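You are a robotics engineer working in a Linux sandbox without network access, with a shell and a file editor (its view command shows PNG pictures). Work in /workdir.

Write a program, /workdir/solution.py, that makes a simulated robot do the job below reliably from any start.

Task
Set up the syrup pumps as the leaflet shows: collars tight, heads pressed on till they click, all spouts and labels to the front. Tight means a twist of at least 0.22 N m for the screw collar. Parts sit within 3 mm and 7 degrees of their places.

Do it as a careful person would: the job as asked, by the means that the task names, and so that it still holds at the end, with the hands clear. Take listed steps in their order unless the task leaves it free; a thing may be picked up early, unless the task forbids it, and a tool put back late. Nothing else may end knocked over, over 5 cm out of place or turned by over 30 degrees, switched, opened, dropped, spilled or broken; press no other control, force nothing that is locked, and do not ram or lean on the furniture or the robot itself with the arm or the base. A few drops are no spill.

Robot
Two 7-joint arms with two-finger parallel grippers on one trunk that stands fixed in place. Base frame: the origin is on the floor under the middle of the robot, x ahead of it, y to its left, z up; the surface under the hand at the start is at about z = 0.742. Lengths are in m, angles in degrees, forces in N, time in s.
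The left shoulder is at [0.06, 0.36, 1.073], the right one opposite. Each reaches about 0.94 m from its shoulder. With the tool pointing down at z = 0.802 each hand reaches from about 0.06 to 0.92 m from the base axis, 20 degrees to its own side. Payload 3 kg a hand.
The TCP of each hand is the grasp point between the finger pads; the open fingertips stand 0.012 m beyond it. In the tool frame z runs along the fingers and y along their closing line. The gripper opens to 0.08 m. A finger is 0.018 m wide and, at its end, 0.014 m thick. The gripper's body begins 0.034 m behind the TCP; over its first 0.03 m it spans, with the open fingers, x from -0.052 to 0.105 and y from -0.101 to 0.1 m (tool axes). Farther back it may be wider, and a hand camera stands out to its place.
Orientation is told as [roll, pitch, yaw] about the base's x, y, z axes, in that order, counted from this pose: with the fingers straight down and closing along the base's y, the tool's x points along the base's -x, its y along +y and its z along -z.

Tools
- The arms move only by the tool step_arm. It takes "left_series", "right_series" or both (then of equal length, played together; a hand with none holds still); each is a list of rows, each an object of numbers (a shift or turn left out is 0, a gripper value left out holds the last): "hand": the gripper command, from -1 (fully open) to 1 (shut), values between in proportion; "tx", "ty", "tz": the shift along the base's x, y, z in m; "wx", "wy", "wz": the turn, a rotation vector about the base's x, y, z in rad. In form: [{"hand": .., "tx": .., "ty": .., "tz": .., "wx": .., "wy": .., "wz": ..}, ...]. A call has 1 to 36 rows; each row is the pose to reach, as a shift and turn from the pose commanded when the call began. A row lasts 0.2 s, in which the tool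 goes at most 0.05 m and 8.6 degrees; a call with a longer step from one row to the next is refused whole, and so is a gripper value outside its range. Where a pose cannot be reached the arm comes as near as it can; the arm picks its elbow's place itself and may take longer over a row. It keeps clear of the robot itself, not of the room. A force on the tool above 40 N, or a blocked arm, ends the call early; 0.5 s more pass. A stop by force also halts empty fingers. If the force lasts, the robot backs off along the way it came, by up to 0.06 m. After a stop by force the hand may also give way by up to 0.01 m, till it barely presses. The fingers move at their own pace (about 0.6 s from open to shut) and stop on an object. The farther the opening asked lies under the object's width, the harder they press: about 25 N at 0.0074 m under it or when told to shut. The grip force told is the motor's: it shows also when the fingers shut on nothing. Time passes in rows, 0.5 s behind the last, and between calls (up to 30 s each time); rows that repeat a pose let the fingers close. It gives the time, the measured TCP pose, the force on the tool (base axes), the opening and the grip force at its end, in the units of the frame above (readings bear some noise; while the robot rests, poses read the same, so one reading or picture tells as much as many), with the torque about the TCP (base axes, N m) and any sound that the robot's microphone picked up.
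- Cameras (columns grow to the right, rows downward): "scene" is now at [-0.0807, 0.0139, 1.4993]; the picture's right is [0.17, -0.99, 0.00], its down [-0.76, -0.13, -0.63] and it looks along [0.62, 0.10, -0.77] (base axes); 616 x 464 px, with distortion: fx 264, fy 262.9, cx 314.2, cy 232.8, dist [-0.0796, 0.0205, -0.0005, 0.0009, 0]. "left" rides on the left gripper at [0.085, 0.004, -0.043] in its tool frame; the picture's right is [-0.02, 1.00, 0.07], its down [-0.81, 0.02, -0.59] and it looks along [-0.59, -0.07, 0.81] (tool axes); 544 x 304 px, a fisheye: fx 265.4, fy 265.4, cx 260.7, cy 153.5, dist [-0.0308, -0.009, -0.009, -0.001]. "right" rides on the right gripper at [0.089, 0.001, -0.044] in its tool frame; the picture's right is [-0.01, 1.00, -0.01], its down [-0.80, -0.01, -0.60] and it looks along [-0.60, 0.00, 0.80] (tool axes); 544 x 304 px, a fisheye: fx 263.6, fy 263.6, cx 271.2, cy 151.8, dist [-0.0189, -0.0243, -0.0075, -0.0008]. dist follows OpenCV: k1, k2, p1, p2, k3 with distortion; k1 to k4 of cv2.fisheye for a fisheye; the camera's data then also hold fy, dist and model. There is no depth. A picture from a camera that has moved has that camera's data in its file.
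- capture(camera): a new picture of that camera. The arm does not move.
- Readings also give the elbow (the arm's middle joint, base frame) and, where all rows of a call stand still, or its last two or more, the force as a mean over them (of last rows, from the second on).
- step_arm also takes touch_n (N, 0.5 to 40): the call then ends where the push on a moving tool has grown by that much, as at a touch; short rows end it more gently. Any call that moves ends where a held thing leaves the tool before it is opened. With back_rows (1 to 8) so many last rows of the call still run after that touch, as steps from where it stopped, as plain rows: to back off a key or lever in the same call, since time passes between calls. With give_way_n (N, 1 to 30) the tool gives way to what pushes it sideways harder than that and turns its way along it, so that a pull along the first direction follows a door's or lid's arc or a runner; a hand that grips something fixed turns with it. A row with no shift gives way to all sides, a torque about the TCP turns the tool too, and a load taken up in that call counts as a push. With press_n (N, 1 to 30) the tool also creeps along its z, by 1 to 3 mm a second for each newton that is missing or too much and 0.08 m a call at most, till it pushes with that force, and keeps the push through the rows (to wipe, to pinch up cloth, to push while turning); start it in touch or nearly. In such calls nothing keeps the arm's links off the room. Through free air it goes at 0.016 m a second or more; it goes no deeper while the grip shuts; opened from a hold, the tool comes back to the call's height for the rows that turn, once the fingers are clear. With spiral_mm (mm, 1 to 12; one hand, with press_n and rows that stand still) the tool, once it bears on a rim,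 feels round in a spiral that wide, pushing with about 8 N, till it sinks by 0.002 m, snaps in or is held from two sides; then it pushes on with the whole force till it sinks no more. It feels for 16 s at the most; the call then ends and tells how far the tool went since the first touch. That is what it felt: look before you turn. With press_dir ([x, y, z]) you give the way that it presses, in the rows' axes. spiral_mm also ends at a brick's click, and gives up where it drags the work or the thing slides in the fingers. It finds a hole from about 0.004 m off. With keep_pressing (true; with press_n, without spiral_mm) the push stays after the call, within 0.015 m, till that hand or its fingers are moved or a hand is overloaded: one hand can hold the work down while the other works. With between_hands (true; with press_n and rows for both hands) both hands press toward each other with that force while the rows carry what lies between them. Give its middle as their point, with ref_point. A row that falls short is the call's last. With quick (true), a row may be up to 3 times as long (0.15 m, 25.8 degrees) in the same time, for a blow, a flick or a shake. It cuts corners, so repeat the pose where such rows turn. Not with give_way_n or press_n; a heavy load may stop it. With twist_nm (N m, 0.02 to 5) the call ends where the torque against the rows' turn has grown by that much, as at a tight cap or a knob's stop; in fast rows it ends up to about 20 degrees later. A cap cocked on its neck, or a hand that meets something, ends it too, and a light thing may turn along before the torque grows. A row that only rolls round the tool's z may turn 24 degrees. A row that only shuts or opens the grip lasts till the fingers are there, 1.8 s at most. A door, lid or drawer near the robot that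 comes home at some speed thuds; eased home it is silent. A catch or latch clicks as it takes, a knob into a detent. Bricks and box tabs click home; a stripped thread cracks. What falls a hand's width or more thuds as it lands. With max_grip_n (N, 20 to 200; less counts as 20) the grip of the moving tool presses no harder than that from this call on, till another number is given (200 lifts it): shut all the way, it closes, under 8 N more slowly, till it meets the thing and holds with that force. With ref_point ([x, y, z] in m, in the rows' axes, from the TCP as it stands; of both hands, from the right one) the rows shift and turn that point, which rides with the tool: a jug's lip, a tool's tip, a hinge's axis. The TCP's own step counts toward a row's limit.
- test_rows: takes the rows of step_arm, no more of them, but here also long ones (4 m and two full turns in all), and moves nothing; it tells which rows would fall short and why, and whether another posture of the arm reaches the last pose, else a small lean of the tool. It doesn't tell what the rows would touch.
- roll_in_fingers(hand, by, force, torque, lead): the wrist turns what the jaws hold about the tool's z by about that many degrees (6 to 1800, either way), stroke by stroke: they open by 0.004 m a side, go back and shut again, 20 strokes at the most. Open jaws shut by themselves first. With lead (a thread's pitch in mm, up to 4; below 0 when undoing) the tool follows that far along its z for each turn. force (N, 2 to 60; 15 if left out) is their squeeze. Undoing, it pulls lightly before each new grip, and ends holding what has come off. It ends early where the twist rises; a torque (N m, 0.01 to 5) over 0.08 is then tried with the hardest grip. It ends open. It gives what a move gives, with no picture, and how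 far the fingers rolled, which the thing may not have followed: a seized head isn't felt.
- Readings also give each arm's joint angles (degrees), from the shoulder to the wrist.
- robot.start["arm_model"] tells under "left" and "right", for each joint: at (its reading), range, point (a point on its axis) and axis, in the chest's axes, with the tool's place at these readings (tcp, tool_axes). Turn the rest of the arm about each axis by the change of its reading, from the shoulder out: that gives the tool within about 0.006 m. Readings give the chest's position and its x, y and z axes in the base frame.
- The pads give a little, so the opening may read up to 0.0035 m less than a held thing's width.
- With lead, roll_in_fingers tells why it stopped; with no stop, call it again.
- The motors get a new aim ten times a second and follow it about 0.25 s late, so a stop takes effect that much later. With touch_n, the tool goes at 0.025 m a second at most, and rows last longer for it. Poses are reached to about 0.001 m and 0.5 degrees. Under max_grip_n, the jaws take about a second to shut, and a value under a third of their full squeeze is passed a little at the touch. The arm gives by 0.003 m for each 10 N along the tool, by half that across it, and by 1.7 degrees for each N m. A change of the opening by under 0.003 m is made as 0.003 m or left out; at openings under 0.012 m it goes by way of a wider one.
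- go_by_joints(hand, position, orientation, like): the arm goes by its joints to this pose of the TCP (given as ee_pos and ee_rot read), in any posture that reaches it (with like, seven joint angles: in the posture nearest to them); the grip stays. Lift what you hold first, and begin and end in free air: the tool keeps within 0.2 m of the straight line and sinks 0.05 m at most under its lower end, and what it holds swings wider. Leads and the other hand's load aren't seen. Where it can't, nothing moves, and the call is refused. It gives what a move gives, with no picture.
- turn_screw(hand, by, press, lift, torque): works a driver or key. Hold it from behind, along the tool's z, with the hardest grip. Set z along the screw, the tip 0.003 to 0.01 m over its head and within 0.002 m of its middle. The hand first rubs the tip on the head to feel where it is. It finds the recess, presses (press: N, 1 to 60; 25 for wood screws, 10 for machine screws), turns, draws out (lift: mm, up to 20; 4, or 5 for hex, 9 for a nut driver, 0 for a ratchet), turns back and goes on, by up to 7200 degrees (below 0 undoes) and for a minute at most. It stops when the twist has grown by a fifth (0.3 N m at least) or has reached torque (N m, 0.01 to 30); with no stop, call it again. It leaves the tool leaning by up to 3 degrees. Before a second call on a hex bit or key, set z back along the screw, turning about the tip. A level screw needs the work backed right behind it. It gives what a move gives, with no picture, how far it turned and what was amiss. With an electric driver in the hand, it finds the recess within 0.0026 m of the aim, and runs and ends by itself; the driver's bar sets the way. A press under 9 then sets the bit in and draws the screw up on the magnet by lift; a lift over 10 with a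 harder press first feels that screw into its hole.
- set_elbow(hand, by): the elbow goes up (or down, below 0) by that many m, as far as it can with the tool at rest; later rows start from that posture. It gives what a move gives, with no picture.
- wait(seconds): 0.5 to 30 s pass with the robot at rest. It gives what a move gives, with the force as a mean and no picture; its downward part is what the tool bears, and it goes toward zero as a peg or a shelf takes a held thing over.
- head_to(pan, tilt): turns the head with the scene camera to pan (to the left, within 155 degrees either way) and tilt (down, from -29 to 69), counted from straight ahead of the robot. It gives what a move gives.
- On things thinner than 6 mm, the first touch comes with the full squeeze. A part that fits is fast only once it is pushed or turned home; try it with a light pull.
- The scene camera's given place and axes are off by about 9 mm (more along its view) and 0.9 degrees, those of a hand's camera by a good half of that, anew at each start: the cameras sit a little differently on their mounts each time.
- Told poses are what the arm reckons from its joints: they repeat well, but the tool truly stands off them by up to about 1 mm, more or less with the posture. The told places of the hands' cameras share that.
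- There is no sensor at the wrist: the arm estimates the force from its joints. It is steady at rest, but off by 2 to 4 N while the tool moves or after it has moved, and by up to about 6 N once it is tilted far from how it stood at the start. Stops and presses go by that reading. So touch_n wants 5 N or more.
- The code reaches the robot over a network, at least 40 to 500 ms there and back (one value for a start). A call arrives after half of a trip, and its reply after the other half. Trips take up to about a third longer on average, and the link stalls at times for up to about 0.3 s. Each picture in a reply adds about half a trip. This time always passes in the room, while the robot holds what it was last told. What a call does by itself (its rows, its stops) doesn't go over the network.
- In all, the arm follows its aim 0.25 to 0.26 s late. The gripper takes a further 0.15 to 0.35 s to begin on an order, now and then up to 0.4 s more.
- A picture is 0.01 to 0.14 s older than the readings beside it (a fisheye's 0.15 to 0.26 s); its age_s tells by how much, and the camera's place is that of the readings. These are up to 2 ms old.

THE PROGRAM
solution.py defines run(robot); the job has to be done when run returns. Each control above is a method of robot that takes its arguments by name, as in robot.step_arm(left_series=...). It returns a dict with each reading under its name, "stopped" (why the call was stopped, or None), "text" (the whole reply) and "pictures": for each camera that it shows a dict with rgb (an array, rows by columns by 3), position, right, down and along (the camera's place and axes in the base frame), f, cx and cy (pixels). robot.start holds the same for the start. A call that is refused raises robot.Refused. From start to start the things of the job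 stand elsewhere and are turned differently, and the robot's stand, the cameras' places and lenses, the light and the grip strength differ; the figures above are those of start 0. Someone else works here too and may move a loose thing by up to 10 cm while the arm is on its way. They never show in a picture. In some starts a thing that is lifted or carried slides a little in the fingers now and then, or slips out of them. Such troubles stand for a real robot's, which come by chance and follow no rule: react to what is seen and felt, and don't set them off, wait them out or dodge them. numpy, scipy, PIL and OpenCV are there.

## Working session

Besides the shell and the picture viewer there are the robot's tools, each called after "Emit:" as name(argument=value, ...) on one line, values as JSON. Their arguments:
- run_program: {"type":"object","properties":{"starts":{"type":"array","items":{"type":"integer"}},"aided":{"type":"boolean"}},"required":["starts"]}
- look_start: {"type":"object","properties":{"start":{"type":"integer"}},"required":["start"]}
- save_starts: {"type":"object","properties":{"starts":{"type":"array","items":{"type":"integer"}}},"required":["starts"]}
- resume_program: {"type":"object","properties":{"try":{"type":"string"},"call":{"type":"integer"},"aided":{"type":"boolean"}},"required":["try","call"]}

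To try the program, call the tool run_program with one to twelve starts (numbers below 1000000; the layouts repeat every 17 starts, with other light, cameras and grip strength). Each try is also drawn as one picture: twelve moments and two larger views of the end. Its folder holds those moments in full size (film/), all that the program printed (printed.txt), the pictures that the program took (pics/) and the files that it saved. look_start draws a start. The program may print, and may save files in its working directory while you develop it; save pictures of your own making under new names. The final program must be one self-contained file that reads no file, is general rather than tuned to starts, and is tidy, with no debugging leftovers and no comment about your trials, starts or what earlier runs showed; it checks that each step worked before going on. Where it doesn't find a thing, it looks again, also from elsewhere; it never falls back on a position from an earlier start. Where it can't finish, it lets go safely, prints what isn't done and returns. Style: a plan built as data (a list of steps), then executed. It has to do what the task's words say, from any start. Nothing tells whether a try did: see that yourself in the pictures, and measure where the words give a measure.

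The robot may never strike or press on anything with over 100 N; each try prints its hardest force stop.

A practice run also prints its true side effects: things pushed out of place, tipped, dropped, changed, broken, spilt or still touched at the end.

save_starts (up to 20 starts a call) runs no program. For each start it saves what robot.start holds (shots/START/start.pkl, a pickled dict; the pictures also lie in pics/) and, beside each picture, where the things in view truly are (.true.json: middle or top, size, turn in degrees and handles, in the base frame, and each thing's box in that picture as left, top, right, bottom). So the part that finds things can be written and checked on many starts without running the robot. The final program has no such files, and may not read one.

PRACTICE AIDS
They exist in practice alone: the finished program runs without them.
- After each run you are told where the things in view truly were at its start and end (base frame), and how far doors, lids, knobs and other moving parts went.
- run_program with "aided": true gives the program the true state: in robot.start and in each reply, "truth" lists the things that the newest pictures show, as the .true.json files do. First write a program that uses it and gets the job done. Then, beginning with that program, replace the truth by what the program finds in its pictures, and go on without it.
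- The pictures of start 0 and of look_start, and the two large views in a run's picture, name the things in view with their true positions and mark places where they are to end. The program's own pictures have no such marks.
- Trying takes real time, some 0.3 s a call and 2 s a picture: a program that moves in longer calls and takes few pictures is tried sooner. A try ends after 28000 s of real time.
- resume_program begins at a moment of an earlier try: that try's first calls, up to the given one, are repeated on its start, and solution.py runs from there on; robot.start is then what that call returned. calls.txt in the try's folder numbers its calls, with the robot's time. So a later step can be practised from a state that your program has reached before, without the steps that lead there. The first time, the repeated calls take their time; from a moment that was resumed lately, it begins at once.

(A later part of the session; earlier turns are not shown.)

Emit:
run_program(starts=[218,219,220,221,222,223])

```text
start 218: the program ran to its end; ended at 2230 s after 1050 calls; force stops 0; side effects: none; picture: runs/064_start218/film.png
truly, at the start (base frame, m): drip trough middle [0.487, 0.162, 0.75], turned -63.0 degrees; maple plate middle [0.691, -0.183, 0.764], turned 83.0 degrees; maple bottle middle [0.576, 0.475, 0.798], turned -7.0 degrees; pump stem middle [0.823, -0.036, 0.821], turned -28.0 degrees; berry plate middle [0.7, -0.109, 0.764], turned 83.0 degrees; berry bottle middle [0.514, 0.365, 0.798], turned 15.0 degrees; pump stem middle [0.819, -0.092, 0.821], turned -49.0 degrees; honey plate middle [0.709, -0.035, 0.764], turned 83.0 degrees; honey bottle middle [0.446, 0.428, 0.798], turned 103.0 degrees; pump stem middle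 [0.814, -0.148, 0.821], turned 86.0 degrees; screw collar middle [0.518, 0.005, 0.751], turned -21.0 degrees; pump head middle [0.578, 0.59, 0.753], turned -108.0 degrees; screw collar middle [0.614, -0.12, 0.751], turned -170.0 degrees; pump head middle [0.685, 0.519, 0.765], turned 129.0 degrees; screw collar middle [0.689, -0.283, 0.751], turned 167.0 degrees; pump head middle [0.717, 0.383, 0.751], turned 73.0 degrees
truly, at the end (base frame, m): drip trough middle [0.589, 0.174, 0.756], turned -76.0 degrees; maple plate middle [0.608, 0.262, 0.765], turned -75.0 degrees; maple bottle middle [0.656, 0.273, 0.804], turned -76.0 degrees; pump stem middle [0.694, 0.118, 0.831], turned 2.0 degrees; berry plate middle [0.628, 0.183, 0.765], turned -75.0 degrees; berry bottle middle [0.675, 0.196, 0.804], turned -76.0 degrees; pump stem middle [0.676, 0.196, 0.831], turned -34.0 degrees; honey plate middle [0.647, 0.107, 0.765], turned -75.0 degrees; honey bottle middle [0.695, 0.118, 0.804], turned -76.0 degrees; pump stem middle [0.655, 0.273, 0.831], turned 128.0 degrees; screw collar middle [0.656, 0.273, 0.859], turned 177.0 degrees; pump head middle [0.626, 0.266, 0.907], turned -76.0 degrees; screw collar middle [0.675, 0.196, 0.859], turned 39.0 degrees; pump head middle [0.647, 0.189, 0.907], turned -76.0 degrees; screw collar middle [0.695, 0.118, 0.858], turned -27.0 degrees; pump head middle [0.665, 0.111, 0.907], turned -75.0 degrees
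All steps are done.

start 219: the program ran to its end; ended at 2392 s after 1021 calls; force stops 0; side effects: none; picture: runs/064_start219/film.png
truly, at the start (base frame, m): drip trough middle [0.448, 0.167, 0.739], turned -81.0 degrees; maple plate middle [0.626, -0.191, 0.752], turned 116.0 degrees; maple bottle middle [0.479, 0.556, 0.784], turned -168.0 degrees; pump stem middle [0.732, -0.066, 0.806], turned 148.0 degrees; berry plate middle [0.595, -0.127, 0.752], turned 116.0 degrees; berry bottle middle [0.441, 0.322, 0.784], turned 15.0 degrees; pump stem middle [0.729, -0.119, 0.806], turned 36.0 degrees; honey plate middle [0.657, -0.254, 0.752], turned 116.0 degrees; honey bottle middle [0.522, 0.328, 0.784], turned -103.0 degrees; pump stem middle [0.726, -0.171, 0.806], turned 79.0 degrees; screw collar middle [0.461, -0.003, 0.74], turned 139.0 degrees; pump head middle [0.684, 0.54, 0.743], turned 114.0 degrees; screw collar middle [0.483, -0.078, 0.74], turned -157.0 degrees; pump head middle [0.58, 0.409, 0.754], turned -30.0 degrees; screw collar middle [0.475, -0.247, 0.74], turned -111.0 degrees; pump head middle [0.608, 0.304, 0.743], turned -136.0 degrees
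truly, at the end (base frame, m): drip trough middle [0.575, 0.128, 0.745], turned -86.0 degrees; maple plate middle [0.607, 0.207, 0.753], turned -85.0 degrees; maple bottle middle [0.653, 0.209, 0.79], turned -86.0 degrees; pump stem middle [0.664, 0.059, 0.816], turned 153.0 degrees; berry plate middle [0.612, 0.13, 0.753], turned -85.0 degrees; berry bottle middle [0.659, 0.134, 0.79], turned -86.0 degrees; pump stem middle [0.659, 0.134, 0.816], turned 43.0 degrees; honey plate middle [0.618, 0.055, 0.753], turned -86.0 degrees; honey bottle middle [0.664, 0.059, 0.79], turned -86.0 degrees; pump stem middle [0.653, 0.209, 0.816], turned 85.0 degrees; screw collar middle [0.653, 0.209, 0.842], turned 105.0 degrees; pump head middle [0.635, 0.057, 0.887], turned -86.0 degrees; screw collar middle [0.664, 0.059, 0.842], turned -154.0 degrees; pump head middle [0.625, 0.207, 0.887], turned -86.0 degrees; screw collar middle [0.659, 0.134, 0.842], turned -104.0 degrees; pump head middle [0.631, 0.132, 0.887], turned -86.0 degrees
check the maple bottle (bay 1): the bottle is fast, but not in its place
All steps are done.

start 220: the program ran to its end; ended at 2516 s after 1055 calls; force stops 0; side effects: none; picture: runs/064_start220/film.png
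truly, at the start (base frame, m): drip trough middle [0.388, 0.145, 0.757], turned -96.0 degrees; maple plate middle [0.572, -0.138, 0.77], turned 59.0 degrees; maple bottle middle [0.444, 0.364, 0.802], turned -36.0 degrees; pump stem middle [0.691, -0.116, 0.824], turned 22.0 degrees; berry plate middle [0.535, -0.199, 0.77], turned 59.0 degrees; berry bottle middle [0.464, 0.569, 0.802], turned -129.0 degrees; pump stem middle [0.68, -0.168, 0.824], turned 68.0 degrees; honey plate middle [0.499, -0.26, 0.77], turned 59.0 degrees; honey bottle middle [0.576, 0.295, 0.802], turned -16.0 degrees; pump stem middle [0.669, -0.219, 0.824], turned 65.0 degrees; screw collar middle [0.381, -0.021, 0.758], turned -85.0 degrees; pump head middle [0.658, 0.514, 0.76], turned 54.0 degrees; screw collar middle [0.475, -0.061, 0.758], turned -115.0 degrees; pump head middle [0.593, 0.464, 0.773], turned 172.0 degrees; screw collar middle [0.474, -0.352, 0.758], turned -26.0 degrees; pump head middle [0.656, 0.367, 0.76], turned 121.0 degrees
truly, at the end (base frame, m): drip trough middle [0.506, 0.114, 0.762], turned -91.0 degrees; maple plate middle [0.545, 0.189, 0.771], turned -91.0 degrees; maple bottle middle [0.591, 0.189, 0.808], turned -90.0 degrees; pump stem middle [0.588, 0.038, 0.833], turned 33.0 degrees; berry plate middle [0.544, 0.115, 0.771], turned -91.0 degrees; berry bottle middle [0.591, 0.114, 0.808], turned -91.0 degrees; pump stem middle [0.591, 0.113, 0.833], turned 71.0 degrees; honey plate middle [0.543, 0.038, 0.771], turned -91.0 degrees; honey bottle middle [0.589, 0.038, 0.808], turned -91.0 degrees; pump stem middle [0.591, 0.189, 0.833], turned 104.0 degrees; screw collar middle [0.591, 0.189, 0.859], turned 36.0 degrees; pump head middle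 [0.56, 0.038, 0.905], turned -89.0 degrees; screw collar middle [0.589, 0.038, 0.859], turned -39.0 degrees; pump head middle [0.563, 0.189, 0.905], turned -92.0 degrees; screw collar middle [0.591, 0.114, 0.859], turned 134.0 degrees; pump head middle [0.562, 0.114, 0.905], turned -91.0 degrees
All steps are done.

start 221: the program ran to its end; ended at 2085 s after 988 calls; force stops 0; side effects: none; picture: runs/064_start221/film.png
truly, at the start (base frame, m): drip trough middle [0.466, 0.083, 0.751], turned -119.0 degrees; maple plate middle [0.507, -0.333, 0.766], turned 76.0 degrees; maple bottle middle [0.527, 0.37, 0.801], turned -88.0 degrees; pump stem middle [0.644, -0.171, 0.826], turned 5.0 degrees; berry plate middle [0.526, -0.257, 0.766], turned -104.0 degrees; berry bottle middle [0.514, 0.239, 0.801], turned -85.0 degrees; pump stem middle [0.627, -0.227, 0.826], turned -154.0 degrees; honey plate middle [0.546, -0.181, 0.766], turned -104.0 degrees; honey bottle middle [0.623, 0.523, 0.801], turned -78.0 degrees; pump stem middle [0.61, -0.283, 0.826], turned 8.0 degrees; screw collar middle [0.458, -0.074, 0.752], turned -87.0 degrees; pump head middle [0.688, 0.386, 0.767], turned -88.0 degrees; screw collar middle [0.399, -0.149, 0.752], turned -126.0 degrees; pump head middle [0.673, 0.308, 0.767], turned -94.0 degrees; screw collar middle [0.433, -0.249, 0.752], turned 97.0 degrees; pump head middle [0.718, 0.191, 0.755], turned 97.0 degrees
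truly, at the end (base frame, m): drip trough middle [0.557, 0.041, 0.758], turned -99.0 degrees; maple plate middle [0.612, 0.118, 0.767], turned -99.0 degrees; maple bottle middle [0.663, 0.108, 0.808], turned -99.0 degrees; pump stem middle [0.636, -0.055, 0.836], turned 26.0 degrees; berry plate middle [0.599, 0.035, 0.767], turned -99.0 degrees; berry bottle middle [0.649, 0.026, 0.808], turned -100.0 degrees; pump stem middle [0.65, 0.025, 0.836], turned -143.0 degrees; honey plate middle [0.585, -0.049, 0.767], turned -99.0 degrees; honey bottle middle [0.636, -0.055, 0.808], turned -99.0 degrees; pump stem middle [0.663, 0.108, 0.836], turned 16.0 degrees; screw collar middle [0.636, -0.055, 0.865], turned -177.0 degrees; pump head middle [0.618, 0.03, 0.916], turned -99.0 degrees; screw collar middle [0.663, 0.108, 0.865], turned 172.0 degrees; pump head middle [0.631, 0.113, 0.916], turned -99.0 degrees; screw collar middle [0.649, 0.026, 0.865], turned 20.0 degrees; pump head middle [0.604, -0.05, 0.916], turned -99.0 degrees
seat the stem (bay 3): the stem has slipped out of the fingers
All steps are done.

start 222: the program ran to its end; ended at 3960 s after 1852 calls; force stops 2, the hardest at 40 N; side effects: none; picture: runs/064_start222/film.png
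truly, at the start (base frame, m): drip trough middle [0.554, 0.156, 0.754], turned 100.0 degrees; maple plate middle [0.64, -0.046, 0.768], turned 83.0 degrees; maple bottle middle [0.569, 0.35, 0.802], turned -22.0 degrees; pump stem middle [0.89, -0.058, 0.826], turned -59.0 degrees; berry plate middle [0.631, -0.114, 0.768], turned 83.0 degrees; berry bottle middle [0.656, 0.63, 0.802], turned 116.0 degrees; pump stem middle [0.865, -0.108, 0.826], turned -149.0 degrees; honey plate middle [0.622, -0.187, 0.768], turned 81.0 degrees; honey bottle middle [0.533, 0.597, 0.802], turned 30.0 degrees; pump stem middle [0.84, -0.159, 0.826], turned 2.0 degrees; screw collar middle [0.565, -0.014, 0.755], turned -90.0 degrees; pump head middle [0.7, 0.538, 0.77], turned -112.0 degrees; screw collar middle [0.55, -0.085, 0.755], turned -101.0 degrees; pump head middle [0.665, 0.476, 0.77], turned -114.0 degrees; screw collar middle [0.563, -0.146, 0.755], turned -79.0 degrees; pump head middle [0.799, 0.324, 0.757], turned 31.0 degrees
truly, at the end (base frame, m): drip trough middle [0.647, 0.182, 0.76], turned 93.0 degrees; maple plate middle [0.684, 0.263, 0.769], turned -87.0 degrees; maple bottle middle [0.734, 0.266, 0.808], turned -87.0 degrees; pump stem middle [1.125, 0.038, 0.756], turned 103.0 degrees; berry plate middle [0.688, 0.183, 0.769], turned -88.0 degrees; berry bottle middle [0.738, 0.186, 0.808], turned -87.0 degrees; pump stem middle [0.737, 0.186, 0.836], turned -120.0 degrees; honey plate middle [0.691, 0.101, 0.769], turned -87.0 degrees; honey bottle middle [0.741, 0.104, 0.808], turned -88.0 degrees; pump stem middle [0.734, 0.267, 0.836], turned 30.0 degrees; screw collar middle [0.565, -0.014, 0.755], turned -90.0 degrees; pump head middle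 [0.707, 0.185, 0.913], turned -88.0 degrees; screw collar middle [0.734, 0.266, 0.864], turned -23.0 degrees; pump head middle [0.704, 0.266, 0.913], turned -87.0 degrees; screw collar middle [0.738, 0.186, 0.864], turned -30.0 degrees; pump head middle [0.799, 0.324, 0.757], turned 31.0 degrees
seat the honey plate (bay 3): the plate has slipped out of the fingers
seat the honey plate (bay 3): the plate has slipped out of the fingers
seat the stem (bay 3): the stem has slipped out of the fingers
seat the stem (bay 3): the stem is not to be found
seat the stem (bay 3): the stem is not to be found
seat the stem (bay 3): the stem is not to be found
seat the stem (bay 3): the stem is not to be found
seat the stem (bay 3): the stem is not to be found
seat the stem (bay 3): the stem is not to be found
Not done: seat the stem (bay 3); seat the collar (bay 3); tighten the collar (bay 3); seat the head (bay 3); press the head (bay 3); check the honey bottle (bay 3); check the head (bay 3)

start 223: the program ran to its end; ended at 2437 s after 1094 calls; force stops 1, the hardest at 40 N; side effects: none; picture: runs/064_start223/film.png
truly, at the start (base frame, m): drip trough middle [0.429, 0.032, 0.756], turned 100.0 degrees; maple plate middle [0.555, -0.253, 0.771], turned 101.0 degrees; maple bottle middle [0.338, 0.355, 0.808], turned -158.0 degrees; pump stem middle [0.778, -0.068, 0.833], turned -157.0 degrees; berry plate middle [0.568, -0.322, 0.771], turned -79.0 degrees; berry bottle middle [0.415, 0.232, 0.808], turned 152.0 degrees; pump stem middle [0.76, -0.126, 0.833], turned 141.0 degrees; honey plate middle [0.54, -0.174, 0.771], turned -79.0 degrees; honey bottle middle [0.347, 0.174, 0.808], turned -64.0 degrees; pump stem middle [0.742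, -0.183, 0.833], turned -118.0 degrees; screw collar middle [0.453, -0.117, 0.757], turned -179.0 degrees; pump head middle [0.568, 0.465, 0.76], turned -127.0 degrees; screw collar middle [0.408, -0.2, 0.757], turned -125.0 degrees; pump head middle [0.628, 0.368, 0.771], turned 63.0 degrees; screw collar middle [0.429, -0.391, 0.757], turned 106.0 degrees; pump head middle [0.54, 0.309, 0.771], turned -119.0 degrees
truly, at the end (base frame, m): drip trough middle [0.494, 0.055, 0.763], turned 98.0 degrees; maple plate middle [0.525, 0.146, 0.772], turned -82.0 degrees; maple bottle middle [0.578, 0.152, 0.815], turned -83.0 degrees; pump stem middle [0.601, -0.019, 0.844], turned -171.0 degrees; berry plate middle [0.537, 0.06, 0.772], turned -82.0 degrees; berry bottle middle [0.59, 0.067, 0.815], turned -83.0 degrees; pump stem middle [0.59, 0.067, 0.844], turned 163.0 degrees; honey plate middle [0.548, -0.027, 0.772], turned -82.0 degrees; honey bottle middle [0.602, -0.019, 0.815], turned -83.0 degrees; pump stem middle [0.579, 0.152, 0.844], turned -97.0 degrees; screw collar middle [0.602, -0.019, 0.874], turned 173.0 degrees; pump head middle [0.557, 0.063, 0.926], turned -82.0 degrees; screw collar middle [0.578, 0.152, 0.874], turned -161.0 degrees; pump head middle [0.569, -0.024, 0.926], turned -81.0 degrees; screw collar middle [0.59, 0.067, 0.874], turned 84.0 degrees; pump head middle [0.546, 0.147, 0.926], turned -82.0 degrees
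seat the head (bay 2): the head is no longer where it was
All steps are done.
```

```bash
cd /workdir; cmp solution.py tmp/solution_final_v2.py && cmp solution.py runs/064_start223/solution.py && echo unchanged; grep -c 'truth\|pickle\|open(' solution.py; for d in runs/06[34]_*; do echo $d $(grep -c slipped $d/printed.txt) $(tail -1 $d/printed.txt | cut -c1-30); done; python3 - <<'E'
import glob,cv2,numpy as np
ims=[]
for d in sorted(glob.glob('runs/06[34]_*')):
    f=max([p for p in glob.glob(d+'/pics/*.png') if 'scene' not in p],key=lambda p:int(p.split('/')[-1].split('_')[0]))
    im=np.ascontiguousarray(cv2.imread(f)[::-1,::-1][:,52:492]); cv2.putText(im,d[-3:],(6,20),0,.7,(0,255,0),2); ims.append(im)
cv2.imwrite('tmp/a.png',np.vstack([np.hstack(ims[i:i+4]) for i in range(0,12,4)]))
E
```

```text
unchanged
0
runs/063_start212 1 All steps are done.
runs/063_start213 0 All steps are done.
runs/063_start214 3 All steps are done.
runs/063_start215 1 All steps are done.
runs/063_start216 0 All steps are done.
runs/063_start217 0 All steps are done.
runs/064_start218 0 All steps are done.
runs/064_start219 0 All steps are done.
runs/064_start220 0 All steps are done.
runs/064_start221 1 All steps are done.
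runs/064_start222 3 Not done: seat the stem (bay 3
runs/064_start223 0 All steps are done.
```

View /workdir/tmp/a.png

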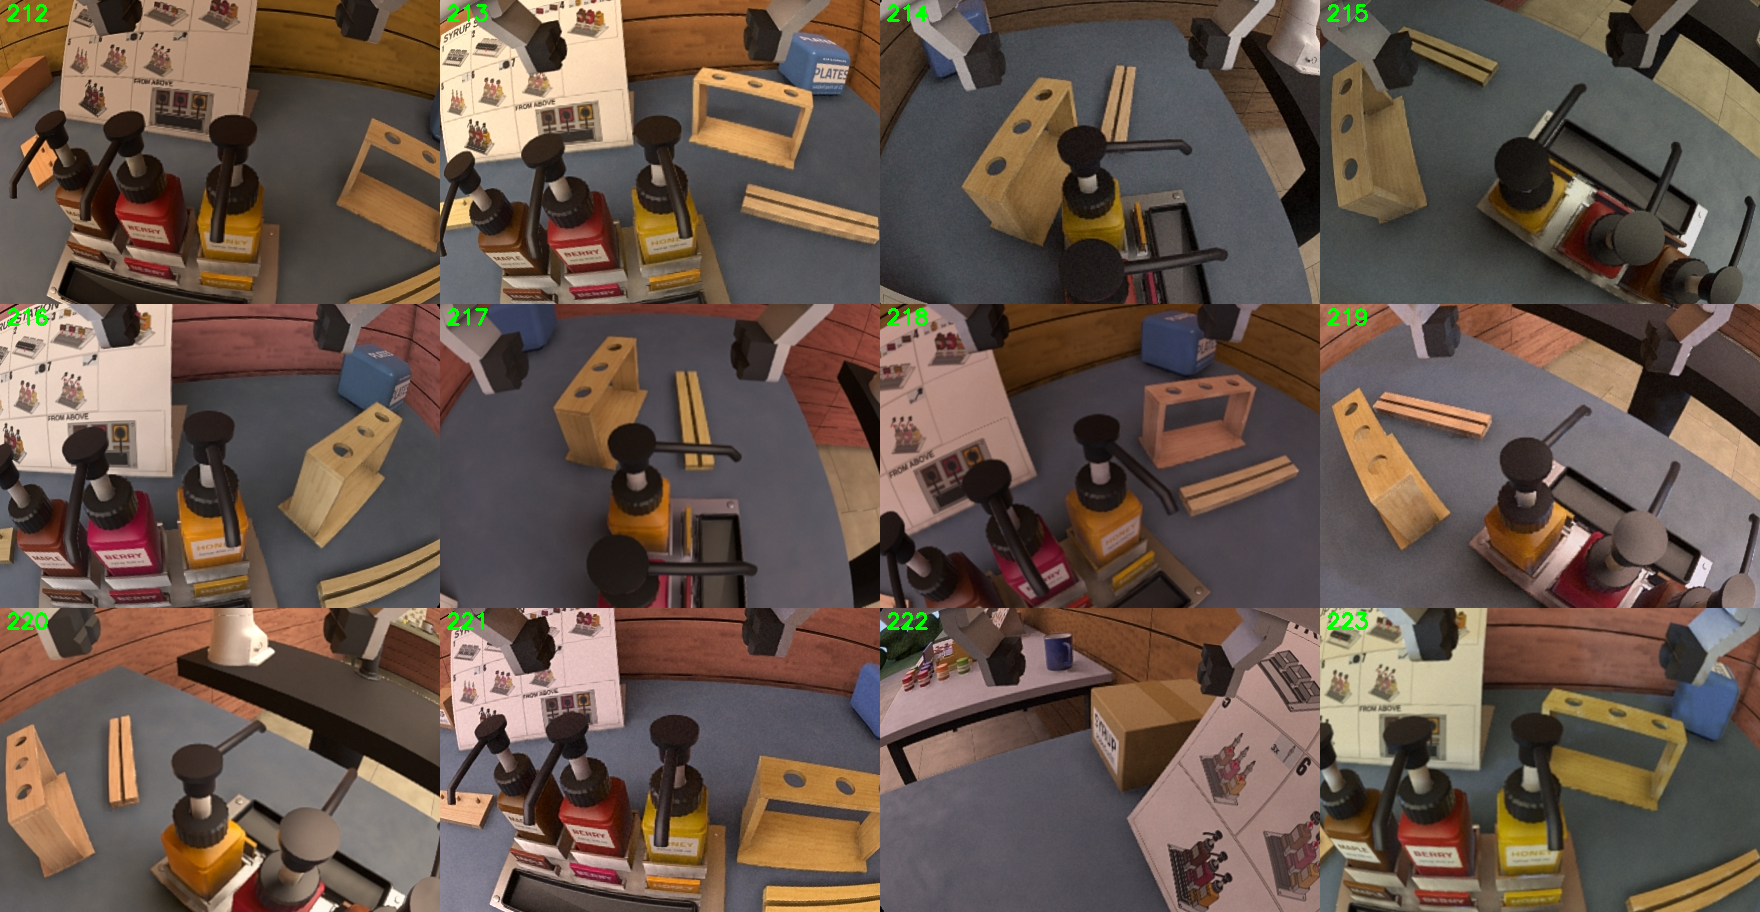

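View /workdir/runs/064_start222/film.png

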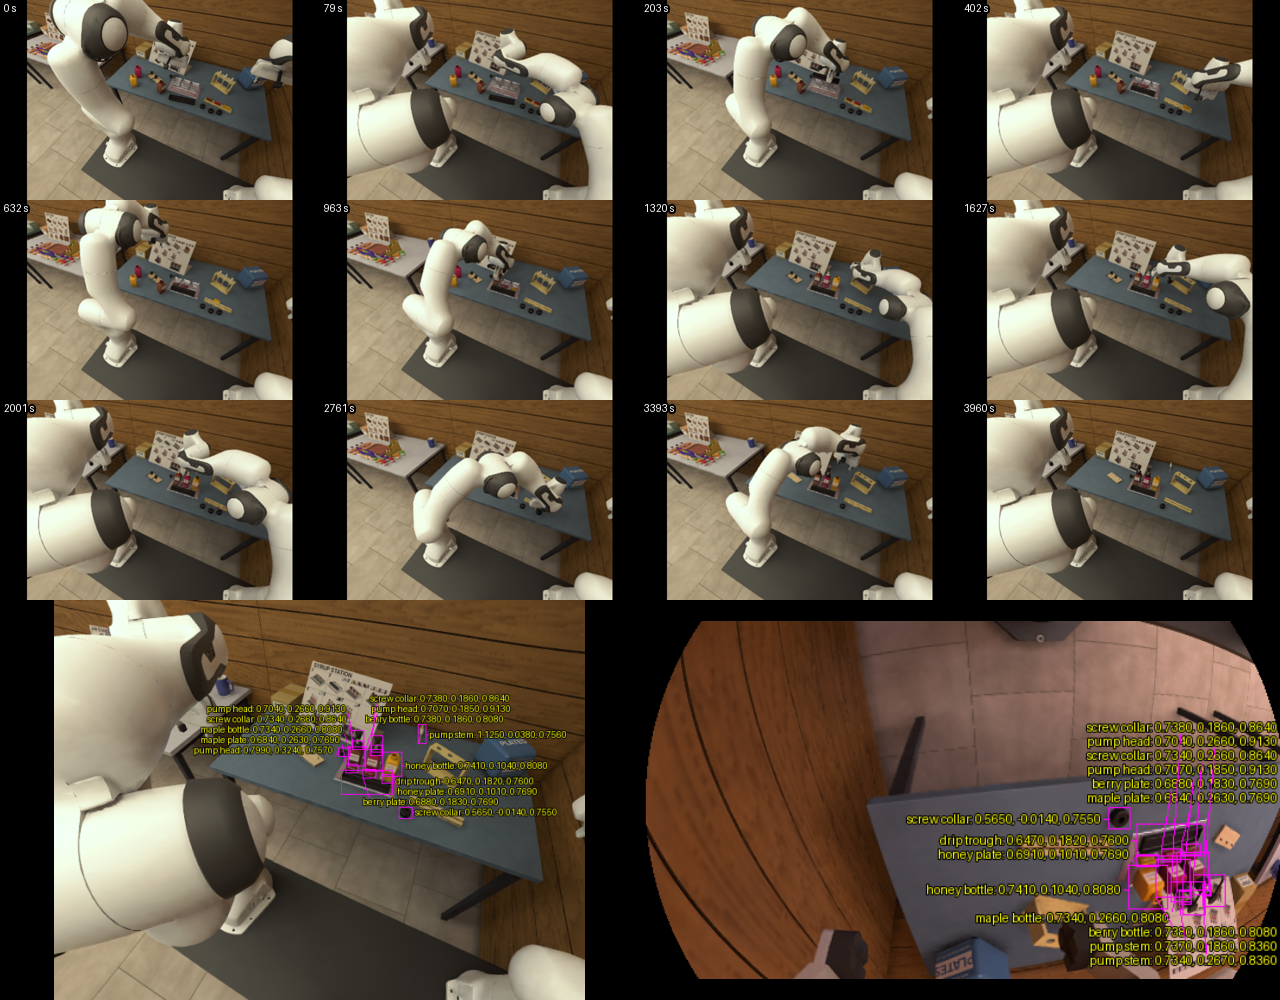

